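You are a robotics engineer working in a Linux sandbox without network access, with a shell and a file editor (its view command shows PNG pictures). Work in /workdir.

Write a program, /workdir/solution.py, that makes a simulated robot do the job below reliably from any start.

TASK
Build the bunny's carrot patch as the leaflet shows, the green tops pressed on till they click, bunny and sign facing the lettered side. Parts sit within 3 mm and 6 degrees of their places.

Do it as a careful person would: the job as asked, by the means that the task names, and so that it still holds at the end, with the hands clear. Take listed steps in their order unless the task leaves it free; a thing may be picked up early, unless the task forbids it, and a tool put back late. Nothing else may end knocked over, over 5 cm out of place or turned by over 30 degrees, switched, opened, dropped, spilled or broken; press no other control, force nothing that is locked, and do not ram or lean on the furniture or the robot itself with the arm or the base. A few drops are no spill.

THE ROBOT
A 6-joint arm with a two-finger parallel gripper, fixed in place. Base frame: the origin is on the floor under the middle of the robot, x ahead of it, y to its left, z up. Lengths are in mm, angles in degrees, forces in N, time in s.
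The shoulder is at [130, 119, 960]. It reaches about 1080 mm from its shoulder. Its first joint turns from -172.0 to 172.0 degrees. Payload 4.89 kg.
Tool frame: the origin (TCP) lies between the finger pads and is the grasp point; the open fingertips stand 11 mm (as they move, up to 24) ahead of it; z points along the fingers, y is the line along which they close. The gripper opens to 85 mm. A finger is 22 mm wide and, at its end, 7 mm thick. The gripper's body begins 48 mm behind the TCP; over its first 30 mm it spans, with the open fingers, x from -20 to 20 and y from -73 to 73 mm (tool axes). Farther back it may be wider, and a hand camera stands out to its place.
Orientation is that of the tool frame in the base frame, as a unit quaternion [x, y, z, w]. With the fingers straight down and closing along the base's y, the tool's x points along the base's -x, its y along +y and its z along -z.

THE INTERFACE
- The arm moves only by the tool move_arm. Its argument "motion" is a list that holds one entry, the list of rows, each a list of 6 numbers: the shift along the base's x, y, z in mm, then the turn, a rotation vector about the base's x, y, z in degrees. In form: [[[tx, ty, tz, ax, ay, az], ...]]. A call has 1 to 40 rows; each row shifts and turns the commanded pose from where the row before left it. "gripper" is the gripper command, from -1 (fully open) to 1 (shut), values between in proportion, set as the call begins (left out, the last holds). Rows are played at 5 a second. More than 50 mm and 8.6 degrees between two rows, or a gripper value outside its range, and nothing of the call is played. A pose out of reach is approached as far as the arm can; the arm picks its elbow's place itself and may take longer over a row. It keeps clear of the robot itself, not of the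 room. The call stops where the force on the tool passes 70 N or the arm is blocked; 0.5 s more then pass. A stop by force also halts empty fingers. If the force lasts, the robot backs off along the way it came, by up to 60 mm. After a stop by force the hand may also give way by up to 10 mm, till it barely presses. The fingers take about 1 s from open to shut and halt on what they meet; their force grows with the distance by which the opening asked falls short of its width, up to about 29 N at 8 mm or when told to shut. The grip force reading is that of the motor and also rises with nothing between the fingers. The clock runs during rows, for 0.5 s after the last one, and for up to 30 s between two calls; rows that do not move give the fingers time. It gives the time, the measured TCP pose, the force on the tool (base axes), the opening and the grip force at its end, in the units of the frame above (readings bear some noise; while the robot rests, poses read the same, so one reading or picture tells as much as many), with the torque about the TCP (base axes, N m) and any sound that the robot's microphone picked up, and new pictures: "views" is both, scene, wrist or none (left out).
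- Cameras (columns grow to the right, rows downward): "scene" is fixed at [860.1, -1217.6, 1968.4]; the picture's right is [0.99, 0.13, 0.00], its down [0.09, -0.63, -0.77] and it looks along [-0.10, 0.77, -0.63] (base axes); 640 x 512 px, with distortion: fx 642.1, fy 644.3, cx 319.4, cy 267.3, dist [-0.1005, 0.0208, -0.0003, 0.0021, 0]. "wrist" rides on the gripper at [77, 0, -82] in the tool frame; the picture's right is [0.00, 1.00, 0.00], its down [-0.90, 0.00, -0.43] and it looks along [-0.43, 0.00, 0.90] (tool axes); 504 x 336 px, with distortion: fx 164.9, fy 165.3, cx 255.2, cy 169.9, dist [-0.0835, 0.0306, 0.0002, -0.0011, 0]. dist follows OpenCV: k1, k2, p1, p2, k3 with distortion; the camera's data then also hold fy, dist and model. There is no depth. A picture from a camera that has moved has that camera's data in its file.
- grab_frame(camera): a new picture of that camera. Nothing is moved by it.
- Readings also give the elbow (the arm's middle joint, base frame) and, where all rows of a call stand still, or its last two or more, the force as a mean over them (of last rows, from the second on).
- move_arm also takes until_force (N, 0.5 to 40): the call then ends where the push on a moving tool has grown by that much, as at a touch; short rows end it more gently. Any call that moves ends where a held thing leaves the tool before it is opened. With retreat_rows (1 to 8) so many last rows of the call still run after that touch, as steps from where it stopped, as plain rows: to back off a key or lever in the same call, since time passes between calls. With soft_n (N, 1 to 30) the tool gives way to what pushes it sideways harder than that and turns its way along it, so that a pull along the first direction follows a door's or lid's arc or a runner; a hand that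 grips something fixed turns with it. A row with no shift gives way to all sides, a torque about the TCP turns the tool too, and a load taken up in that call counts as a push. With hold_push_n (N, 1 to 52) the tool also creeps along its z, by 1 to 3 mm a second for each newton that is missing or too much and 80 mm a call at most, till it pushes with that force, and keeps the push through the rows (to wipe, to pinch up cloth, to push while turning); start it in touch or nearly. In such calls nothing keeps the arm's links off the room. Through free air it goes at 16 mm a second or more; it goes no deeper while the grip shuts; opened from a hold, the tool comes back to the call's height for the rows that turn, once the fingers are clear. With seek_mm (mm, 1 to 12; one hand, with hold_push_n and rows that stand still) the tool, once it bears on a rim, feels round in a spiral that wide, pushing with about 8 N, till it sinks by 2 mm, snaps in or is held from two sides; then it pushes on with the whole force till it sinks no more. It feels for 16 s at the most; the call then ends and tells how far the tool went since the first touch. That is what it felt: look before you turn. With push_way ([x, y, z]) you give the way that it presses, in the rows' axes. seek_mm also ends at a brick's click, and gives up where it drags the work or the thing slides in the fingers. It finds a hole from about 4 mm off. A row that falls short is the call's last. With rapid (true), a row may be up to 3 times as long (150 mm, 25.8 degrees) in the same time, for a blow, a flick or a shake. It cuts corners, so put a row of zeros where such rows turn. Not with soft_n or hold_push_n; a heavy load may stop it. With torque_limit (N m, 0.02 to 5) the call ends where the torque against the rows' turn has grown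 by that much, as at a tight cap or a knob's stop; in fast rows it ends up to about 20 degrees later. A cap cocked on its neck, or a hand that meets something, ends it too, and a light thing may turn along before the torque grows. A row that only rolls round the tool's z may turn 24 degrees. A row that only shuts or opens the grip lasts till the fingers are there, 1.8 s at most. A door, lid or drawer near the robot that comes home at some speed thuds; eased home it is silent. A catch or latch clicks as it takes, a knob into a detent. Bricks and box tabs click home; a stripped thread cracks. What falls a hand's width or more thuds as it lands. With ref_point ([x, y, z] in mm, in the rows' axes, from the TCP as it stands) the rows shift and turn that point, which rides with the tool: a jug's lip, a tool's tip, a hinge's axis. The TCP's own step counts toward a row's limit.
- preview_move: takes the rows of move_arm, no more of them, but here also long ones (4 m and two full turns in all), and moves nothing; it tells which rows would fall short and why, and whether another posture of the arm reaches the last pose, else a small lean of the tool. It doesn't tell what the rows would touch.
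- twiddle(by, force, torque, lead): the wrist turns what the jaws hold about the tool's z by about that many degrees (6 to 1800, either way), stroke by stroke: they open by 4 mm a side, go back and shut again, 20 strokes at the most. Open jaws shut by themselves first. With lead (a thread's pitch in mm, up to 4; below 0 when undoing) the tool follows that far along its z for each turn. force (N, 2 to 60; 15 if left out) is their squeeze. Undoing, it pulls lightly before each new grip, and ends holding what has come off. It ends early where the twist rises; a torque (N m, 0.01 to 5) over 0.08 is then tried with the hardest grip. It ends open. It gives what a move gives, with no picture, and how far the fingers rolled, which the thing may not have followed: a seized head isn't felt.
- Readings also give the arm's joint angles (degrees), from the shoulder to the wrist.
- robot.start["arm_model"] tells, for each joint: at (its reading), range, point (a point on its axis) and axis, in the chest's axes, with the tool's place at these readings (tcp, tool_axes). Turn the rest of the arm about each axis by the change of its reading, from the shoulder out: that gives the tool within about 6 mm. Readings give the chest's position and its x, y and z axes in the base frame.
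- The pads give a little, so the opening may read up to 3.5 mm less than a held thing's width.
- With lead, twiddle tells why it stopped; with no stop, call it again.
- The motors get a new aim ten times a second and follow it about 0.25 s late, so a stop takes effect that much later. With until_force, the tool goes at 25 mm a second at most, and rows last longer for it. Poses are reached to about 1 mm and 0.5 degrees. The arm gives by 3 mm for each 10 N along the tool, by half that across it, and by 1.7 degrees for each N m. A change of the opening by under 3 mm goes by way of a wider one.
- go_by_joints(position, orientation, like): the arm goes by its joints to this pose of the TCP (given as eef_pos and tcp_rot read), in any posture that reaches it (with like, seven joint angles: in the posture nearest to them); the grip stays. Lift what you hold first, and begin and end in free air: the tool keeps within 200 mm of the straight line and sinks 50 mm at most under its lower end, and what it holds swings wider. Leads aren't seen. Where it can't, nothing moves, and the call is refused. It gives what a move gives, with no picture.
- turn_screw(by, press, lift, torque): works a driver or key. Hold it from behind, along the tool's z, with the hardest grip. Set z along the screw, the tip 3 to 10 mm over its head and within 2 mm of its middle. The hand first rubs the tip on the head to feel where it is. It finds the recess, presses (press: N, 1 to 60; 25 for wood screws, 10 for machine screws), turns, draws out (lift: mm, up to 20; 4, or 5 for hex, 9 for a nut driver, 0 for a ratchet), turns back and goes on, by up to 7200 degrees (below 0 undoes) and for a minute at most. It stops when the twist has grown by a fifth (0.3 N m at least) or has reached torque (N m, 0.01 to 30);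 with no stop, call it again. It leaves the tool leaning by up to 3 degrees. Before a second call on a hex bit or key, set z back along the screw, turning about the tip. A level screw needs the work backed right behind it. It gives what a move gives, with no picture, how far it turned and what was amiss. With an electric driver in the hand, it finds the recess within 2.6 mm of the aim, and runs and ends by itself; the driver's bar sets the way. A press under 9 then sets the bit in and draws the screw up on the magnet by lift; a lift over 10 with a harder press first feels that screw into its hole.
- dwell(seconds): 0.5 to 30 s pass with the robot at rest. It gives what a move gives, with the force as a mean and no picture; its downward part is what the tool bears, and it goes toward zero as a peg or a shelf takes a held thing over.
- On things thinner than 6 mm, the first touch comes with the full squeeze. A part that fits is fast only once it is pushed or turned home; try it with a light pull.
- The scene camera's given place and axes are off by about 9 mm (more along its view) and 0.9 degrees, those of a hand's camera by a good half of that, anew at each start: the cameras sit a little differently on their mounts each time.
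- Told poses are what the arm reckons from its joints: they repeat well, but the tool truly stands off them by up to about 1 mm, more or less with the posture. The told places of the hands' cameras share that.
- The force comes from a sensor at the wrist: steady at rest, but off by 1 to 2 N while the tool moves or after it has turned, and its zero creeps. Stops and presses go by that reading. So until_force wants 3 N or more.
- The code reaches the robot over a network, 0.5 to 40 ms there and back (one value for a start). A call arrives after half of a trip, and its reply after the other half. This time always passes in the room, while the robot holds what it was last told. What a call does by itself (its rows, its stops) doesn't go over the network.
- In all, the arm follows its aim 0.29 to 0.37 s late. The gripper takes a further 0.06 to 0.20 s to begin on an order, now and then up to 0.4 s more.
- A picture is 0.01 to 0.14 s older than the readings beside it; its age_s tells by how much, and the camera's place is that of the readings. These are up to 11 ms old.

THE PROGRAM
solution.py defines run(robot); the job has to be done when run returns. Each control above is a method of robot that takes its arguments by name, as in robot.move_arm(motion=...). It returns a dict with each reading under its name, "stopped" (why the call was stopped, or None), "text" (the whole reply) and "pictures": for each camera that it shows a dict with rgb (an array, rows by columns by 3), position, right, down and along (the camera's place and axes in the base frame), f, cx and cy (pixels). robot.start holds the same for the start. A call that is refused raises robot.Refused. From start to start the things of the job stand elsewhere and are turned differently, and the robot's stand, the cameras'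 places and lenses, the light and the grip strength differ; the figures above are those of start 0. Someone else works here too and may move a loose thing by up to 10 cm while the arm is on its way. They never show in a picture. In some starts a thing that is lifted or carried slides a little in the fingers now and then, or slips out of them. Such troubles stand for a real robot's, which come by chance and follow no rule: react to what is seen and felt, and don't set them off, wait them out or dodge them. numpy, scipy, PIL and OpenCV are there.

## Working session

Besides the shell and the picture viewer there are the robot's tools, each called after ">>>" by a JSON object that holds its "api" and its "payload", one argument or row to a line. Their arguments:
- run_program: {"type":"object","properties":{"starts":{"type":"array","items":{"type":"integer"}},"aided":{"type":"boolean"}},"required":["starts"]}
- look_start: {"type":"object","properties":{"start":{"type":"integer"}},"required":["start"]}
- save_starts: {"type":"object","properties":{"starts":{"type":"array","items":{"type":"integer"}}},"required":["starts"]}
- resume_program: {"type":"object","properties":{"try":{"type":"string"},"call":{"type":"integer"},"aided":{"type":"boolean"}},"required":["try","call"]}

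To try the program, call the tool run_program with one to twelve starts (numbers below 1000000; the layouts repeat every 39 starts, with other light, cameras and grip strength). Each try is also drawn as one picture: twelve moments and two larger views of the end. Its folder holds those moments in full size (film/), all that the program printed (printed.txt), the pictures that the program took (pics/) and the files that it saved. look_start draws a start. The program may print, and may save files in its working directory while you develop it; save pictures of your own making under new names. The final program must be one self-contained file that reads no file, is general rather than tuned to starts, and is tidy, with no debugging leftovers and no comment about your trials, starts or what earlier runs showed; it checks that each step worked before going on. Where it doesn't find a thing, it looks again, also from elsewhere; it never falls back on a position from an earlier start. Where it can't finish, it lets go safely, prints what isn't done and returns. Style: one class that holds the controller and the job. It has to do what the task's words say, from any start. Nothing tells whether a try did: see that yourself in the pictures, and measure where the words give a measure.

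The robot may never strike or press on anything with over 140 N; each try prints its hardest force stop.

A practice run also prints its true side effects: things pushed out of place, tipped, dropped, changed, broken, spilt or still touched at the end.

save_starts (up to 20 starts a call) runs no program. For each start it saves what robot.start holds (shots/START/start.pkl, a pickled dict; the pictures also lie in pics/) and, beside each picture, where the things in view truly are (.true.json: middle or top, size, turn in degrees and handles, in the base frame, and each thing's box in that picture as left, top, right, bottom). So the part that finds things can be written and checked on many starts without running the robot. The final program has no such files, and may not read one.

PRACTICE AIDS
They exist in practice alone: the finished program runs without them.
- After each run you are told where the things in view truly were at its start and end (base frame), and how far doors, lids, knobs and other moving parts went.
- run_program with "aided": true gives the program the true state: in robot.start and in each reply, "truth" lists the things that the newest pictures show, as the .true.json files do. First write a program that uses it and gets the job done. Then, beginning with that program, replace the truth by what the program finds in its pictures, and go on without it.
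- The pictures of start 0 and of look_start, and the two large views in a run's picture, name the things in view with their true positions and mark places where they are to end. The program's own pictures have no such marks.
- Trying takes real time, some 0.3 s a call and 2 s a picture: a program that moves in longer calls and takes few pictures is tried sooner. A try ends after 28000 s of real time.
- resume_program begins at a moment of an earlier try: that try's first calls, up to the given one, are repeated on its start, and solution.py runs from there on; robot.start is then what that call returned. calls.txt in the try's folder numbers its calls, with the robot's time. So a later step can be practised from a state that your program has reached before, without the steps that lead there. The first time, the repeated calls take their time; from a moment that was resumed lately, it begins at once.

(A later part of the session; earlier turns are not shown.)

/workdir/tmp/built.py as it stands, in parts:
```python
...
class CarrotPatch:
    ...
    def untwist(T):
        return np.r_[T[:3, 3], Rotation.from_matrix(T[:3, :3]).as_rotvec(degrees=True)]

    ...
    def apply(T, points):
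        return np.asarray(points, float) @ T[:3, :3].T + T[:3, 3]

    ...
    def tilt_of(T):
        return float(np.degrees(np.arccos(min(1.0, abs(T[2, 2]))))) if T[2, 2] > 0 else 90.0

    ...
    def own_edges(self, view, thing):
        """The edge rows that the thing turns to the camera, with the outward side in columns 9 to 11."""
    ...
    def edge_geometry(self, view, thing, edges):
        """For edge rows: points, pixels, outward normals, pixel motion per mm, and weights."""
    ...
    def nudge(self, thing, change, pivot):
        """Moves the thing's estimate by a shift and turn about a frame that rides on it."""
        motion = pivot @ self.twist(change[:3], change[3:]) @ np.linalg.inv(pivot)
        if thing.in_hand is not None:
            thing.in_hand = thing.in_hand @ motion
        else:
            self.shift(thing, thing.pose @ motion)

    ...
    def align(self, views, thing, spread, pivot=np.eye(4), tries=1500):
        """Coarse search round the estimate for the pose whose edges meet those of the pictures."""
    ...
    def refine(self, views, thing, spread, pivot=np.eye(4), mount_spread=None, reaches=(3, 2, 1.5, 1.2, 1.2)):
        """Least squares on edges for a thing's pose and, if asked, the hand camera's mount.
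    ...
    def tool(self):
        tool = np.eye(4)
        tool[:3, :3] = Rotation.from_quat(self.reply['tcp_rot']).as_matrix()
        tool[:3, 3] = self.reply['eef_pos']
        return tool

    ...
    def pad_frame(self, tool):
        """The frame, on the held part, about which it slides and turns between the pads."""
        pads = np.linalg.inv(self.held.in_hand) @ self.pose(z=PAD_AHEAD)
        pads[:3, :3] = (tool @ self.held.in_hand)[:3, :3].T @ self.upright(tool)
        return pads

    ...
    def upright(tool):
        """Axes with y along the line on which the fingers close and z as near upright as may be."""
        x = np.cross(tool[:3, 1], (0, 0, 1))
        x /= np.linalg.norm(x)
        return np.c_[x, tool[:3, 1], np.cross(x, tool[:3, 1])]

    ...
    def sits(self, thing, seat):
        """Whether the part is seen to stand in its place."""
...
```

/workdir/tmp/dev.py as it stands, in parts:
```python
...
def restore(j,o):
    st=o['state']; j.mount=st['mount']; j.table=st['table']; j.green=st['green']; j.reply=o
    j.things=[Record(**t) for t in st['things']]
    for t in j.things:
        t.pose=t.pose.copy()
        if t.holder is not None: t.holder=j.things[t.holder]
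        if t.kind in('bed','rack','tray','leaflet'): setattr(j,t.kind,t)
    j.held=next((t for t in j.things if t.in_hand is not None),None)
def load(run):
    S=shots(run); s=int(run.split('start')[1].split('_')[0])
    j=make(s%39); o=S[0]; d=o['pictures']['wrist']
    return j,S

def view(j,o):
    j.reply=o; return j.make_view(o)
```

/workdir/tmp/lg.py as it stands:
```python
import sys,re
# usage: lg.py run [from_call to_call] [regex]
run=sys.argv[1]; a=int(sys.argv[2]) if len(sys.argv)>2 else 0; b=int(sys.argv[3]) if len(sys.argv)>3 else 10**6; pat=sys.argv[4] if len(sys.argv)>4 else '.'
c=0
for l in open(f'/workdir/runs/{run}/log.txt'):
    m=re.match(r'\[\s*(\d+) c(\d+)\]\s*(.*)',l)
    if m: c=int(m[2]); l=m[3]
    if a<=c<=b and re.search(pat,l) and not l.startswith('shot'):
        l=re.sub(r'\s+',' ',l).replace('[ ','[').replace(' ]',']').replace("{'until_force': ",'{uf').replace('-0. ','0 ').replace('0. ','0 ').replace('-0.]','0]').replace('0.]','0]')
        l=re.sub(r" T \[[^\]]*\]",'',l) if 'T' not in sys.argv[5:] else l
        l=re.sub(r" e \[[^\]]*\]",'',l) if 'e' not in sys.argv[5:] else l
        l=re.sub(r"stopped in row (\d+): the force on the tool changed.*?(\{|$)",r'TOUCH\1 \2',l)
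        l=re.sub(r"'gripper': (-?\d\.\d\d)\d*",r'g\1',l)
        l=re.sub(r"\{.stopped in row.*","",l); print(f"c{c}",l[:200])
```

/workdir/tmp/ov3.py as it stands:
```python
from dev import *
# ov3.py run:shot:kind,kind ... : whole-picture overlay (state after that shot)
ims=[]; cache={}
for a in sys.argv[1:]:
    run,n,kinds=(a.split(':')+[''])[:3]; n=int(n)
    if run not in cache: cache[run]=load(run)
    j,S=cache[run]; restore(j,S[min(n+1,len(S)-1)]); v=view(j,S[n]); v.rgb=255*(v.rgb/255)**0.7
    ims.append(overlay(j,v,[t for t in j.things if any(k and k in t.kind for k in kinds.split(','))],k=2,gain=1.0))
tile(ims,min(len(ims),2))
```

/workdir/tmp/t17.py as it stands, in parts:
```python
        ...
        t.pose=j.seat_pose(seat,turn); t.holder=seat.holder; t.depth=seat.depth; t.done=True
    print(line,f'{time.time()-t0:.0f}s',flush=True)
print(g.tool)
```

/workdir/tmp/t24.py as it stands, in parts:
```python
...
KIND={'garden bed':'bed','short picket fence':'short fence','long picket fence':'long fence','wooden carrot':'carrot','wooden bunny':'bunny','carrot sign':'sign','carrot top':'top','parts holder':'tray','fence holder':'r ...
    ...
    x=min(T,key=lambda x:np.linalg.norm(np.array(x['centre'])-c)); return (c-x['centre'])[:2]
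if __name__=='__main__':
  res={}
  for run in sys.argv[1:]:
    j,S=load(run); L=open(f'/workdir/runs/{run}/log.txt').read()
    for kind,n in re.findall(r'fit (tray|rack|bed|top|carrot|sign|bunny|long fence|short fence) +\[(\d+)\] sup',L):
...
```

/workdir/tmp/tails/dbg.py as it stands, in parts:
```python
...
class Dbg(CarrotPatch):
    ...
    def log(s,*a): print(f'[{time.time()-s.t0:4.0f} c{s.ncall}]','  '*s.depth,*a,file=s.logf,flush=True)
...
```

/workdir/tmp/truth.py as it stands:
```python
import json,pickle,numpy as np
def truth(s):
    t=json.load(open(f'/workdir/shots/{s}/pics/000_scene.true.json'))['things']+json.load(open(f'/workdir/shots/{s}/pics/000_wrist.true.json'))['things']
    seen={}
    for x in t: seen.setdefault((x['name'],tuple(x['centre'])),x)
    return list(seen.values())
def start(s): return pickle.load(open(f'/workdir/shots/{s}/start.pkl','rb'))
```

View /workdir/tmp/a.png

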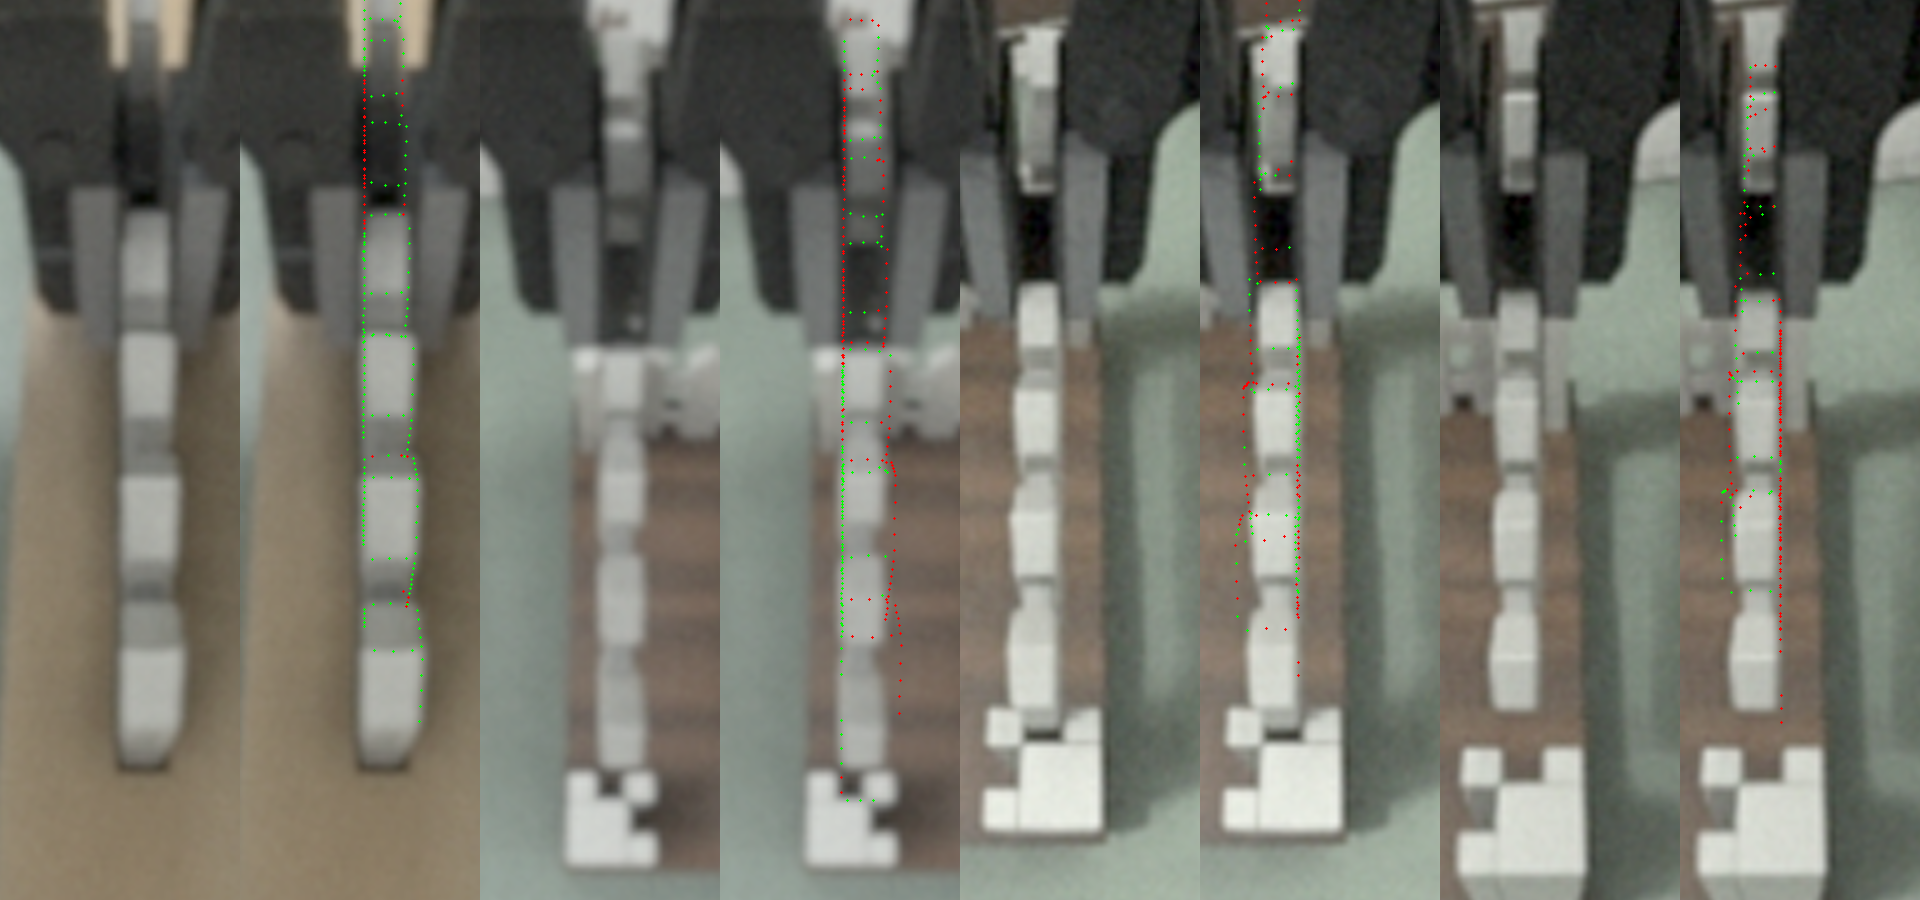

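```bash
cd /workdir/tmp
cat > t25.py <<'E'
from dev import *
from t24 import KIND
import re,time
def held_shots(run):
    L=open(f'/workdir/runs/{run}/log.txt').read()
    return [(k,int(n)) for k,n in re.findall(r'held ([a-z ]+) (\d+) ',L)]
def tr(j,o,t,v):
    P=v.tool@t.in_hand; c=j.apply(P,(0,0,j.shapes[t.kind].high[2]/2)); T=[x for x in o['truth'] if KIND.get(x['name'])==t.kind]
    x=min(T,key=lambda x:np.linalg.norm(np.array(x['centre'])-c)); U=j.upright(v.tool)
    return (U.T@(c-x['centre'])).round(1),round(j.tilt_of(P),1),x['tilt']
if __name__=='__main__':
  for a in sys.argv[1:]:
    run,n=a.split(':'); n=int(n); j,S=load(run); o=S[n]; restore(j,o); v=view(j,o); t=j.held
    k=n
    while any(x['in_hand'] is not None for x in S[k-1]['state']['things']): k-=1
    before=[x['in_hand'] for x in S[k]['state']['things'] if x['in_hand'] is not None][0]
    t.in_hand=before; pads=j.pad_frame(v.tool); res=[]; t0=time.time()
    for z in range(0,-36,-7):
      for ry in range(-28,29,7):
       for x in (-6,0,6):
        t.in_hand=before; j.nudge(t,np.array([x,0,z,0,ry,0.]),pads)
        e=t.noted=j.own_edges(v,t); nn=j.edge_geometry(v,t,e)[2]; e[:,15]*=np.where(abs(nn[:,1])>.8,2,.1)
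        p=j.pad_frame(v.tool); j.align([v],t,(3.5,0,4,0,4,0),p,300)
        f=j.refine([v],t,(2,.1,3,.05,3,.05),p,reaches=(2,1.2))
        res.append((f.support,f.amount,j.untwist(np.linalg.inv(pads)@np.linalg.inv(before)@t.in_hand@pads)[[0,2,4]],tr(j,o,t,v)))
    res.sort(key=lambda r:-r[0]); print(a,f'{time.time()-t0:.0f}s'); shown=[]
    for r in res:
        if all(np.abs(r[2]-q).max()>2.5 for q in shown): print(f'  {r[0]:.2f} {r[1]:.0f}',r[2].round(1),*r[3]); shown.append(r[2])
        if len(shown)>3: break
E
python3 t25.py 014_start3:22 014_start3:23 014_start13:28 014_start13:31 014_start20:22 014_start16:22
```

```text
014_start3:22 4s
  0.68 94 [  0.3 -21.2 -16.1] [-0.9 -1.1  0.3] 16.2 16
  0.57 74 [ -6.  -40.3  31.5] [-12.8  -1.1 -10.7] 31.5 16
  0.54 77 [  3.1 -31.1  19.7] [-3.1 -1.1 -3.9] 19.7 16
  0.53 75 [  7.6 -23.8  23.1] [ 1.3 -1.1  4.1] 23.1 16
014_start3:23 4s
  0.63 81 [  2.2 -20.4 -15.6] [-1.8 -0.3  1.3] 22.2 23
  0.61 55 [ -2.8 -39.1  32.5] [-13.3  -0.3  -9.8] 25.8 23
  0.57 66 [  1.8 -15.6  16.6] [-7.3 -0.3 10.6] 9.9 23
  0.57 60 [ 11.9 -25.   26.3] [ 1.8 -0.3  3. ] 19.6 23
014_start13:28 4s
  0.67 85 [  0.4 -20.4  -3.3] [ 0.3 -0.1 -0.9] 3.4 3
  0.62 59 [  6.5 -28.6  29.6] [ 2.7 -0.1 -3.2] 29.5 3
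  0.61 70 [ -7.4 -22.   29. ] [-11.2  -0.1   3.3] 28.9 3
  0.61 74 [  2.8 -10.8  14. ] [ 0.4 -0.1 11.5] 14.0 3
014_start13:31 4s
  0.77 89 [  5.3 -19.3  -9.3] [ 1.1 -0.3 -0.7] 20.8 20
  0.73 81 [-11.6 -25.9  -9. ] [-15.9  -0.3  -7.3] 20.5 20
  0.60 73 [ 7.7 -2.  17.4] [-1.1 -0.3 20. ] 6.0 20
  0.60 65 [  7.9 -10.4  10.1] [ 0.2 -0.3 10.4] 1.4 20
014_start20:22 3s
  0.83 94 [-0.9 -7.4 -5.9] [-0.2  0.1  0.8] 5.8 6
  0.63 92 [ 1.1 -9.1 -8.6] [ 2.2  0.2 -1.3] 8.5 6
  0.60 94 [-2.  -9.1 -1.5] [-2.1  0.2 -0.3] 1.4 6
  0.57 87 [ -1.7 -17.4   2.1] [-2.3  0.2 -8.1] 2.2 6
014_start16:22 3s
  0.77 89 [-0.1  1.1 -0.1] [-0.1 -0.1  0.6] 0.3 0
  0.68 56 [ 5.7 -0.5 28.1] [ 2.8 -0.2  4.3] 28.0 0
  0.67 95 [-2.7  3.6  1.8] [-3.  -0.2  3.5] 1.7 0
  0.62 59 [  3.4 -21.9  31.2] [  0.4  -0.2 -16.5] 31.1 0
```

```bash
cd /workdir/tmp && for a in "10 97 117" "16 97 151" "21 97 117" "21 184 187"; do set -- $a; echo "== $1"; python3 lg.py 014_start$1 $2 $3 'fit (sign|carrot) \[[0-9]+\] sup [0-9.]+ amt|^= ' | cut -c1-140; done; echo; for s in 10 16 20 21; do grep -A1 -h "hfit" ../runs/014_start$s/log.txt | grep -v '^--' | awk '{ if ($0 ~ /hfit/) {h=$(NF-1)} else { for(i=1;i<=NF;i++) if($i=="held") printf "%s:%s ", substr($(i+1),1,2), h } }'; echo; done
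```

```text
== 10
c97 = -0.4769353536298695
c100 = False
c114 = -2.2083117972440505
c117 = True
== 16
c97 = -0.6022027882839893
c100 = False
c114 = -2.454391640965696
c117 = False
c131 = -2.8168529056379157
c134 = False
c148 = -2.4285278816454365
c151 = True
== 21
c97 = 0.12919716815008542
c100 = False
c114 = -2.3737035456583726
c117 = True
== 21
c184 = 0.2833674089348506

lo:0.84 lo:0.83 sh:0.79 sh:0.81 sh:0.81 sh:0.79 si:0.85 si:0.82 si:0.83 si:0.83 ca:0.76 ca:0.81 ca:0.67 ca:0.72 ca:0.71 ca:0.79 ca:0.70 to:0.71 to:0.64 to:0.63 to:0.62 to:0.74 to:0.65 lo:0.78 lo:0.78 
lo:0.86 lo:0.79 sh:0.77 sh:0.74 sh:0.83 sh:0.81 si:0.86 si:0.87 si:0.83 si:0.91 si:0.84 si:0.84 si:0.89 si:0.90 bu:0.84 bu:0.79 ca:0.70 ca:0.71 ca:0.78 ca:0.68 ca:0.77 ca:0.70 to:0.69 to:0.65 to:0.79 to:0.71 to:0.67 to:0.66 lo:0.76 lo:0.73 
lo:0.85 lo:0.85 sh:0.22 sh:0.76 sh:0.34 sh:0.75 si:0.80 si:0.80 bu:0.66 bu:0.65 ca:0.81 ca:0.83 ca:0.86 ca:0.78 ca:0.89 ca:0.84 to:0.28 to:0.57 to:0.75 to:0.74 to:0.67 to:0.72 
lo:0.81 lo:0.85 sh:0.71 sh:0.66 sh:0.68 sh:0.70 si:0.80 si:0.74 si:0.85 si:0.86 bu:0.75 bu:0.79 ca:0.57 ca:0.57 ca:0.67 ca:0.75 ca:0.72 ca:0.59 to:0.57 to:0.55 to:0.54 to:0.55 lo:0.68 lo:0.79 
```

```bash
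cd /workdir/tmp && for a in "10 98 117" "16 98 151" "21 98 117" "21 185 187"; do set -- $a; echo "== $1"; python3 lg.py 014_start$1 $2 $3 'fit (sign|carrot)|held sign' | cut -c1-150 | head -9; done
```

```text
== 10
c100 fit sign [37] sup 0.85 amt 92 d [-0.2 -0.1 -2.5 -1.2 0.6 -0.1] vs truth [-0.1 -1.4 -2.5] yaw 0.0 tilt 1.3/1
c103 fit sign [38] sup 0.96 0.96 amt 77 d [0 0 0 0 0 0] vs truth [0.1 -1.4 -2.6] yaw -0.1 tilt 1.3/1
c105 fit sign [39] sup 0.95 0.91 amt 83 d [0.2 0 0 0.1 0 -0.1] vs truth [0 -1.9 -2.8] yaw -0.2 tilt 1.3/1
c110 held sign 41 d [0.7 0 0.1 0 -0.3 0] before vs truth [0.1 -0.9 -2.5] yaw -0.2 tilt 0.1/1 after vs truth [0.1 -1.3 -2.4] yaw -0.2 tilt 0.3/1
c112 held sign 42 d [-0.1 0 0.1 0 0 0] before vs truth [0.2 -1.4 -2.8] yaw -0.2 tilt 0.3/0 after vs truth [0.2 -1.4 -2.7] yaw -0.2 tilt 0.3/0
c117 fit sign [43] sup 0.93 amt 84 d [0 0.1 -1.8 0.1 0.5 -0.2] vs truth [0.7 -0.4 -1.9] yaw -0.1 tilt 0.6/0
== 16
c100 fit sign [37] sup 0.71 amt 88 d [0.2 0 -1.8 -1.1 0.2 0.2] vs truth [-0.3 -1. -1.9] yaw 0.1 tilt 1.1/1
c103 fit sign [38] sup 0.97 0.98 amt 78 d [0 0 0 -0.1 0 0] vs truth [-0.4 -0.9 -1.8] yaw 0.1 tilt 1.2/1
c105 fit sign [39] sup 0.96 0.97 amt 83 d [0.1 0 0 0 0 0] vs truth [-0.4 -1. -1.9] yaw 0.1 tilt 1.2/1
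c110 held sign 41 d [0.7 -0.1 -0.6 0 -0.2 0] before vs truth [-0.5 -0.6 -2.1] yaw -0.0 tilt 0.3/0 after vs truth [-0.7 -1.1 -2.7] yaw -0.0 tilt 0.3/0
c112 held sign 42 d [0.1 0 0 0 -0.1 0] before vs truth [-0.1 -1.1 -2.1] yaw -0.0 tilt 0.2/0 after vs truth [-0.1 -1.1 -2.1] yaw -0.0 tilt 0.3/0
c117 fit sign [43] sup 0.96 amt 83 d [0.2 0 -2.8 0.1 0.6 0.3] vs truth [0.2 -1.7 -3.] yaw 0.2 tilt 0.6/0
c120 fit sign [44] sup 0.94 0.95 amt 78 d [0.1 0 0 0 0 0] vs truth [0.2 -1.4 -3.1] yaw 0.2 tilt 0.6/0
c122 fit sign [45] sup 0.96 0.96 amt 83 d [0.1 0 0 0 0 0] vs truth [0.1 -1.6 -3.] yaw 0.2 tilt 0.6/0
c127 held sign 47 d [0.7 0 0 0 -0.3 0] before vs truth [0.1 -0.9 -3.3] yaw -0.0 tilt 0.1/1 after vs truth [0.1 -1.2 -3.2] yaw 0.0 tilt 0.2/1
== 21
c100 fit sign [37] sup 0.86 amt 81 d [-0.7 -0.1 -2. -1.2 -0.4 -0.3] vs truth [-0.3 -1.1 -2.4] yaw -0.3 tilt 1.3/1
c103 fit sign [38] sup 0.93 0.93 amt 78 d [-0.1 0 0 0.2 0 0.1] vs truth [-0.3 -0.9 -2.6] yaw -0.2 tilt 1.1/1
c105 fit sign [39] sup 0.88 0.88 amt 82 d [-0.1 0 0 0 0 0.1] vs truth [-0.4 -1.1 -2.5] yaw -0.1 tilt 1.1/1
c110 held sign 41 d [-0.7 0 0 0 0.3 0] before vs truth [-0.1 -1. -2.7] yaw -0.1 tilt 0.0/0 after vs truth [-0.1 -1.4 -2.7] yaw -0.1 tilt 0.3/0
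c112 held sign 42 d [-0.1 0 0 0 0 0] before vs truth [0.2 -1.1 -3.] yaw -0.1 tilt 0.3/0 after vs truth [0.2 -1.2 -3.] yaw -0.1 tilt 0.2/0
c117 fit sign [43] sup 0.88 amt 83 d [-0.6 0 -1.7 0.3 0.1 0.1] vs truth [-0.9 -1.1 -2.1] yaw 0.0 tilt 0.3/0
== 21
c187 fit carrot [68] sup 0.37 amt 97 d [-0.2 0.1 4.7 -0.7 0.2 0] vs truth [0 -0.9 4.4] yaw -69.1 tilt 0.7/0
```

```bash
cd /workdir/tmp && python3 ov3.py 014_start21:68:carrot 014_start21:68 014_start10:37:sign 014_start20:83:long; python3 lg.py 014_start20 221 246 'DROP|plan|move|shot' | cut -c1-150 | head -12; grep -n "c23[0-9]\].*shot" ../runs/014_start20/log.txt | head -3
```

```text
c221 plan long fence [690 3.] -> bed 35 (6.0, array([-72., 0., 60]), 16)
c222 move t396 19 -> [684.0, 86.2, 924.7] err [-0.3 -0.1 0.1 0.1 -0.1 -0.2] F [2.4, 1.0, 6.6] w 29.2 0.2 
c223 move t397 1 {g0.50} -> [684.0, 86.1, 924.7] err [-0.3 -0.2 0.1 0.1 -0.1 -0.2] F [2.7, 1.4, 6.7] w 21.2 0.1 
c225 move t399 5 -> [684.5, 85.9, 845.2] err [-0.2 -0.2 -0.3 0.1 -0.1 0] F [1.8, 1.2, 7.0] w 21.2 0.1 
c227 move t402 11 {uf6} -> [685.0, 74.1, 805.1] err [-0.3 -0.6 -0.5 0.2 -0.2 -0.1] F [0.8, -0.2, -0.8] w 21.2 0.1 
c228 move t403 1 {'gripper': 1.0} -> [685.0, 74.2, 805.1] err [-0.3 -0.5 -0.5 0.2 -0.2 -0.1] F [0.1, 0.0, -1.0] w 6.0 28.1 
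c230 DROP long fence [684.5, 73.2, 945.6] stopped in row 9: the held thing left the tool; the commanded pose is now the measured one 17 {} t 405.4
c231 move t412 28 -> [705.9, 54.6, 1011.0] err [0.3 0.8 -0.3 0 0.2 0.1] F [-5.5, -2.1, -14.7] w 0.0 21.6 
c233 move t416 18 -> [638.8, 9.6, 962.1] err [-0.1 1. -0.3 -0.2 -0.1 0] F [-3.5, -1.7, -6.8] w 0.0 21.4 
c235 move t420 18 -> [691.6, -53.4, 1011.1] err [0.1 0 -0.2 0.3 -0.1 0] F [0.7, -0.3, 0.1] w 0.0 20.5 
c237 move t427 29 -> [706.6, 54.4, 1011.8] err [1. 0.6 0.5 0 0 0.1] F [-5.8, -1.8, -14.9] w 0.0 21.2 
c239 move t431 18 -> [638.8, 9.3, 962.6] err [-0.1 0.7 0.2 -0.1 -0.1 0] F [-2.7, -1.3, -7.2] w 0.0 21.3 
604:[ 610 c232]      shot 84
606:[ 615 c234]      shot 85
608:[ 621 c236]      shot 86
```

View /workdir/tmp/a.png

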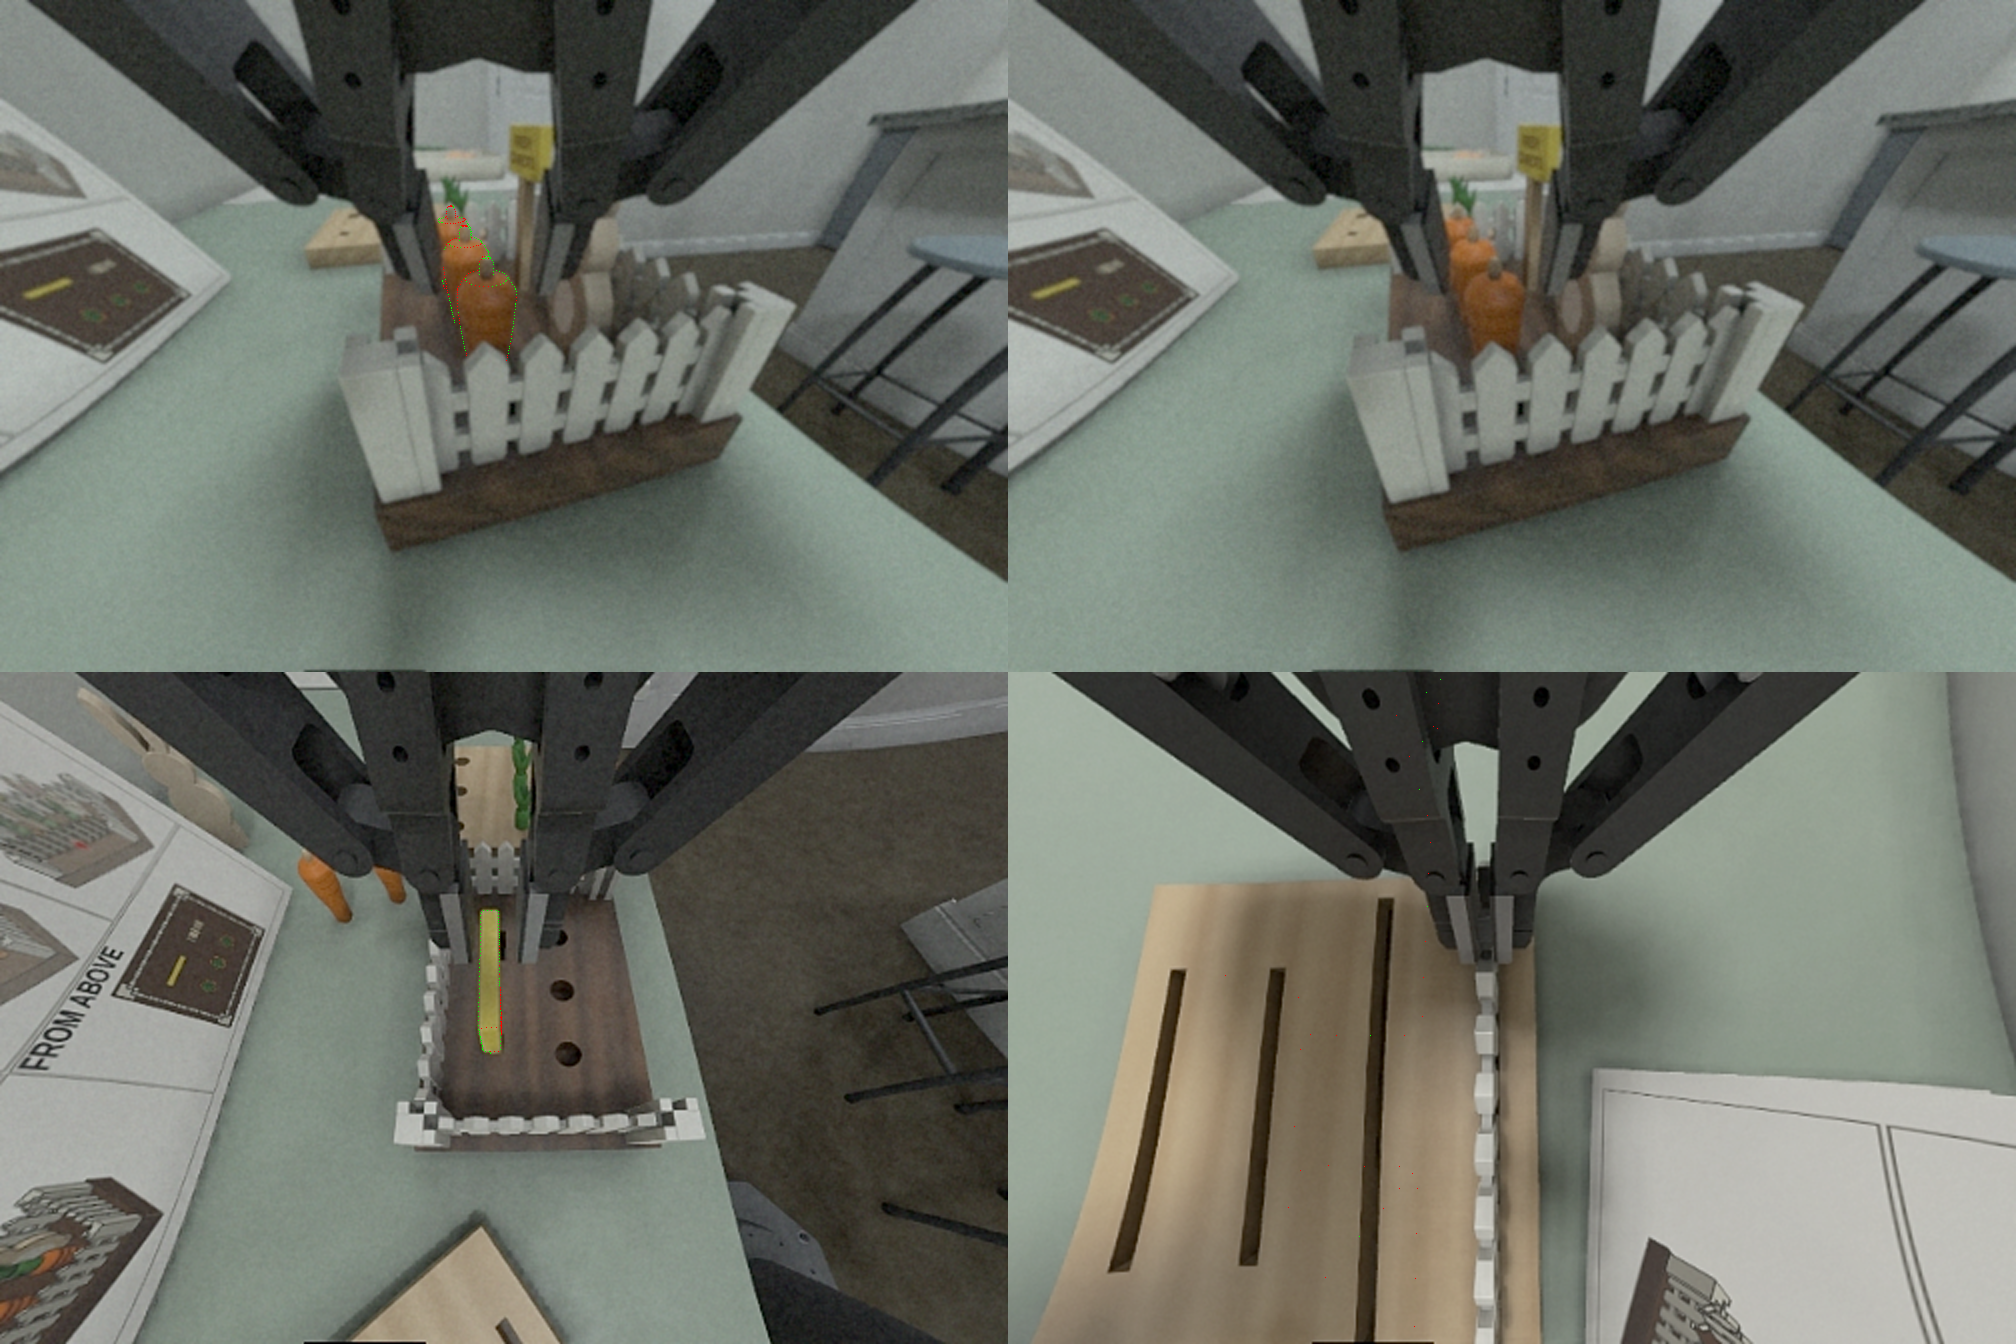

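```bash
cd /workdir/tmp && cat > t26.py <<'E'
from dev import *
for run in sys.argv[1:]:
    j,S=load(run); out=[]
    for n,o in enumerate(S):
        F=np.array(o['wrist_force'])
        if np.linalg.norm(F)>4.5:
            j.reply=o; T=j.tool(); print(run,n,'c',o['call'],F,'tool',(T[:3,:3].T@F).round(1),o['wrist_torque'],o['eef_pos'],o['joint angles'])
E
python3 t26.py 014_start20 014_start10 014_start16 014_start21 | cut -c1-200 | head -30
```

```text
014_start20 3 c 9 [-3.8 -0.8 -8.7] tool [-3.9 -0.   8.7] [0.08, -0.73, 0.06] [532.4, -263.8, 930.3] [-43.5, 12.1, 0.0, 109.1, 121.2, 90.0, 124.6]
014_start20 4 c 11 [-3.4 -1.  -6.5] tool [ 0.8 -3.2  6.6] [-0.23, -0.55, 0.19] [550.6, -219.2, 924.5] [-30.3, 12.5, 0.0, 114.6, 134.7, 108.4, 66.8]
014_start20 7 c 17 [2.  0.8 4.2] tool [-3.3 -0.7 -3.3] [-0.29, 0.47, 0.0] [513.7, -291.2, 924.8] [-56.2, 11.1, 0.0, 113.0, 121.0, 70.5, -98.5]
014_start20 8 c 19 [3.9 1.5 8.2] tool [ 0.  -4.2 -8.2] [-0.17, 0.7, -0.05] [541.3, -250.3, 930.6] [-41.8, 12.3, 0.0, 108.8, 121.0, 90.0, -153.6]
014_start20 9 c 21 [-1.3  0.5 -4.4] tool [ 1.2 -0.7  4.4] [-0.08, -0.25, 0.02] [596.3, -422.8, 988.4] [-49.6, 27.1, 0.0, 78.8, 105.7, 89.8, -0.6]
014_start20 11 c 25 [-1.8  0.1 -5.6] tool [ 0.4 -1.7  5.6] [-0.03, -0.36, 0.02] [538.6, -732.4, 988.5] [-65.6, 64.0, 0.0, 13.7, 77.6, 90.1, 13.2]
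014_start20 13 c 30 [-3.3 -0.6 -6.3] tool [-0.4 -3.3  6.3] [0.05, -0.6, 0.03] [639.4, -1.0, 922.7] [-13.4, 17.4, 0.0, 103.5, 120.9, 90.1, 72.8]
014_start20 14 c 32 [-3.  -0.1 -6.8] tool [ 0.1 -3.   6.8] [-0.01, -0.56, 0.03] [640.0, -1.2, 835.1] [-13.5, 24.8, 0.0, 108.4, 133.3, 90.1, 72.8]
014_start20 19 c 48 [ 7.1  1.9 15.5] tool [ -1.3  -7.2 -15.5] [-0.2, 1.31, -0.1] [540.4, 0.9, 923.0] [-16.0, 4.8, 0.0, 119.1, 124.0, 90.3, -109.7]
014_start20 20 c 50 [ 6.7  1.3 16.5] tool [ -0.9  -6.8 -16.5] [-0.14, 1.26, -0.08] [540.0, 1.2, 834.9] [-16.2, 14.0, 0.0, 125.0, 139.0, 89.8, -109.9]
014_start20 22 c 55 [ -3.9  -1.  -10.4] tool [ 2.9 -2.8 10.4] [0.1, -0.73, 0.04] [609.1, -189.9, 946.7] [-32.4, 16.0, 0.0, 101.3, 117.3, 89.9, -2.9]
014_start20 23 c 57 [ -3.8  -0.8 -10.4] tool [ 1.8 -2.7 10.6] [0.16, -0.6, 0.0] [612.0, -190.8, 898.2] [-32.4, 21.9, 0.0, 99.7, 115.9, 89.9, -2.4]
014_start20 25 c 66 [3.3 0.7 9.1] tool [-0.4 -3.3 -9.1] [-0.07, 0.65, -0.07] [589.3, 4.9, 922.6] [-14.1, 11.2, 0.0, 111.6, 122.9, 90.2, -108.0]
014_start20 26 c 68 [3.7 1.8 9.7] tool [-1.5 -3.8 -9.7] [-0.21, 0.71, -0.06] [589.2, 5.8, 834.0] [-13.9, 19.6, 0.0, 116.9, 136.6, 90.2, -107.9]
014_start20 28 c 73 [ -3.7  -1.1 -10.4] tool [ 2.6 -2.7 10.4] [0.11, -0.69, 0.03] [510.2, -362.9, 946.8] [-52.1, 15.7, 0.0, 101.7, 117.4, 90.5, -22.3]
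014_start20 29 c 75 [-4.1 -1.2 -9.7] tool [ 2.7 -3.1  9.8] [0.15, -0.74, 0.03] [510.4, -363.0, 893.5] [-52.1, 20.1, 0.0, 104.2, 122.7, 90.4, -22.3]
014_start20 32 c 86 [-2.3 -1.2 -4. ] tool [-1.2 -2.3  4. ] [0.15, -0.42, 0.02] [631.1, -530.9, 921.9] [-52.8, 43.2, 0.0, 62.4, 105.5, 90.0, 37.1]
014_start20 33 c 88 [-2.7 -0.6 -3.9] tool [-0.6 -2.7  3.9] [0.06, -0.47, 0.02] [629.8, -530.6, 913.2] [-53.0, 43.2, 0.0, 63.9, 107.5, 89.8, 37.0]
014_start20 39 c 105 [2.7 0.1 5.1] tool [-2.2  1.6 -5.1] [0.0, 0.5, -0.04] [414.1, -474.1, 922.8] [-66.3, 18.9, 0.0, 101.4, 120.4, 90.0, -32.3]
014_start20 40 c 107 [ 3.8 -0.1  4.2] tool [-3.2  2.  -4.2] [0.04, 0.64, -0.03] [414.2, -474.3, 882.5] [-66.3, 21.9, 0.0, 104.0, 126.0, 90.1, -32.3]
014_start20 42 c 112 [-3.1 -0.7 -4.7] tool [-2.2 -2.3  4.7] [0.06, -0.56, 0.02] [553.9, -320.5, 1000.5] [-46.2, 14.1, 0.0, 95.3, 109.4, 89.9, 73.7]
014_start20 43 c 114 [-3.1 -0.1 -5.2] tool [-1.6 -2.6  5.2] [-0.02, -0.54, 0.02] [553.5, -320.3, 888.0] [-46.2, 21.0, 0.0, 104.3, 125.4, 89.9, 73.7]
014_start20 45 c 122 [3.2 1.2 8.1] tool [-3.2  1.2 -8.1] [-0.13, 0.61, -0.05] [483.0, -709.3, 922.1] [-68.5, 50.7, 0.0, 48.9, 99.4, 90.1, -68.4]
014_start20 46 c 124 [3.4 1.2 8.2] tool [-3.4  1.2 -8.2] [-0.13, 0.63, -0.03] [482.9, -709.4, 849.7] [-68.5, 53.6, 0.0, 54.2, 107.7, 90.1, -68.4]
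014_start20 63 c 173 [-3.2 -0.9 -6.9] tool [ 0.1 -3.3  6.9] [0.12, -0.58, 0.03] [489.9, -512.6, 922.2] [-61.6, 28.3, 0.0, 87.4, 115.8, 89.8, 10.4]
014_start20 64 c 175 [-2.2 -0.7 -6.2] tool [ 0.  -2.3  6.2] [0.09, -0.45, 0.03] [489.9, -513.1, 838.5] [-61.7, 34.2, 0.0, 92.0, 126.3, 89.8, 10.4]
014_start20 75 c 207 [-1.3  0.  -4.8] tool [ 1.7 -0.8  4.6] [-0.06, -0.34, 0.02] [484.5, -632.2, 923.4] [-67.6, 36.9, 0.0, 75.5, 119.4, 85.8, -31.1]
014_start20 81 c 224 [2.7 1.4 6.7] tool [ 0.6 -2.8 -6.8] [0.15, 0.53, -0.13] [684.0, 86.1, 924.7] [1.7, 25.1, 0.0, 93.6, 119.3, 105.9, -91.9]
014_start20 82 c 226 [1.8 1.2 7. ] tool [ 0.9 -1.9 -7. ] [0.19, 0.4, -0.1] [684.5, 85.9, 845.2] [1.7, 31.2, 0.0, 97.9, 129.6, 105.9, -92.0]
014_start20 84 c 232 [ -5.5  -2.1 -14.7] tool [-0.4 -5.  15. ] [-0.17, -0.99, 0.18] [705.9, 54.6, 1011.0] [-3.4, 23.2, 0.0, 81.4, 103.3, 99.9, 96.6]
```

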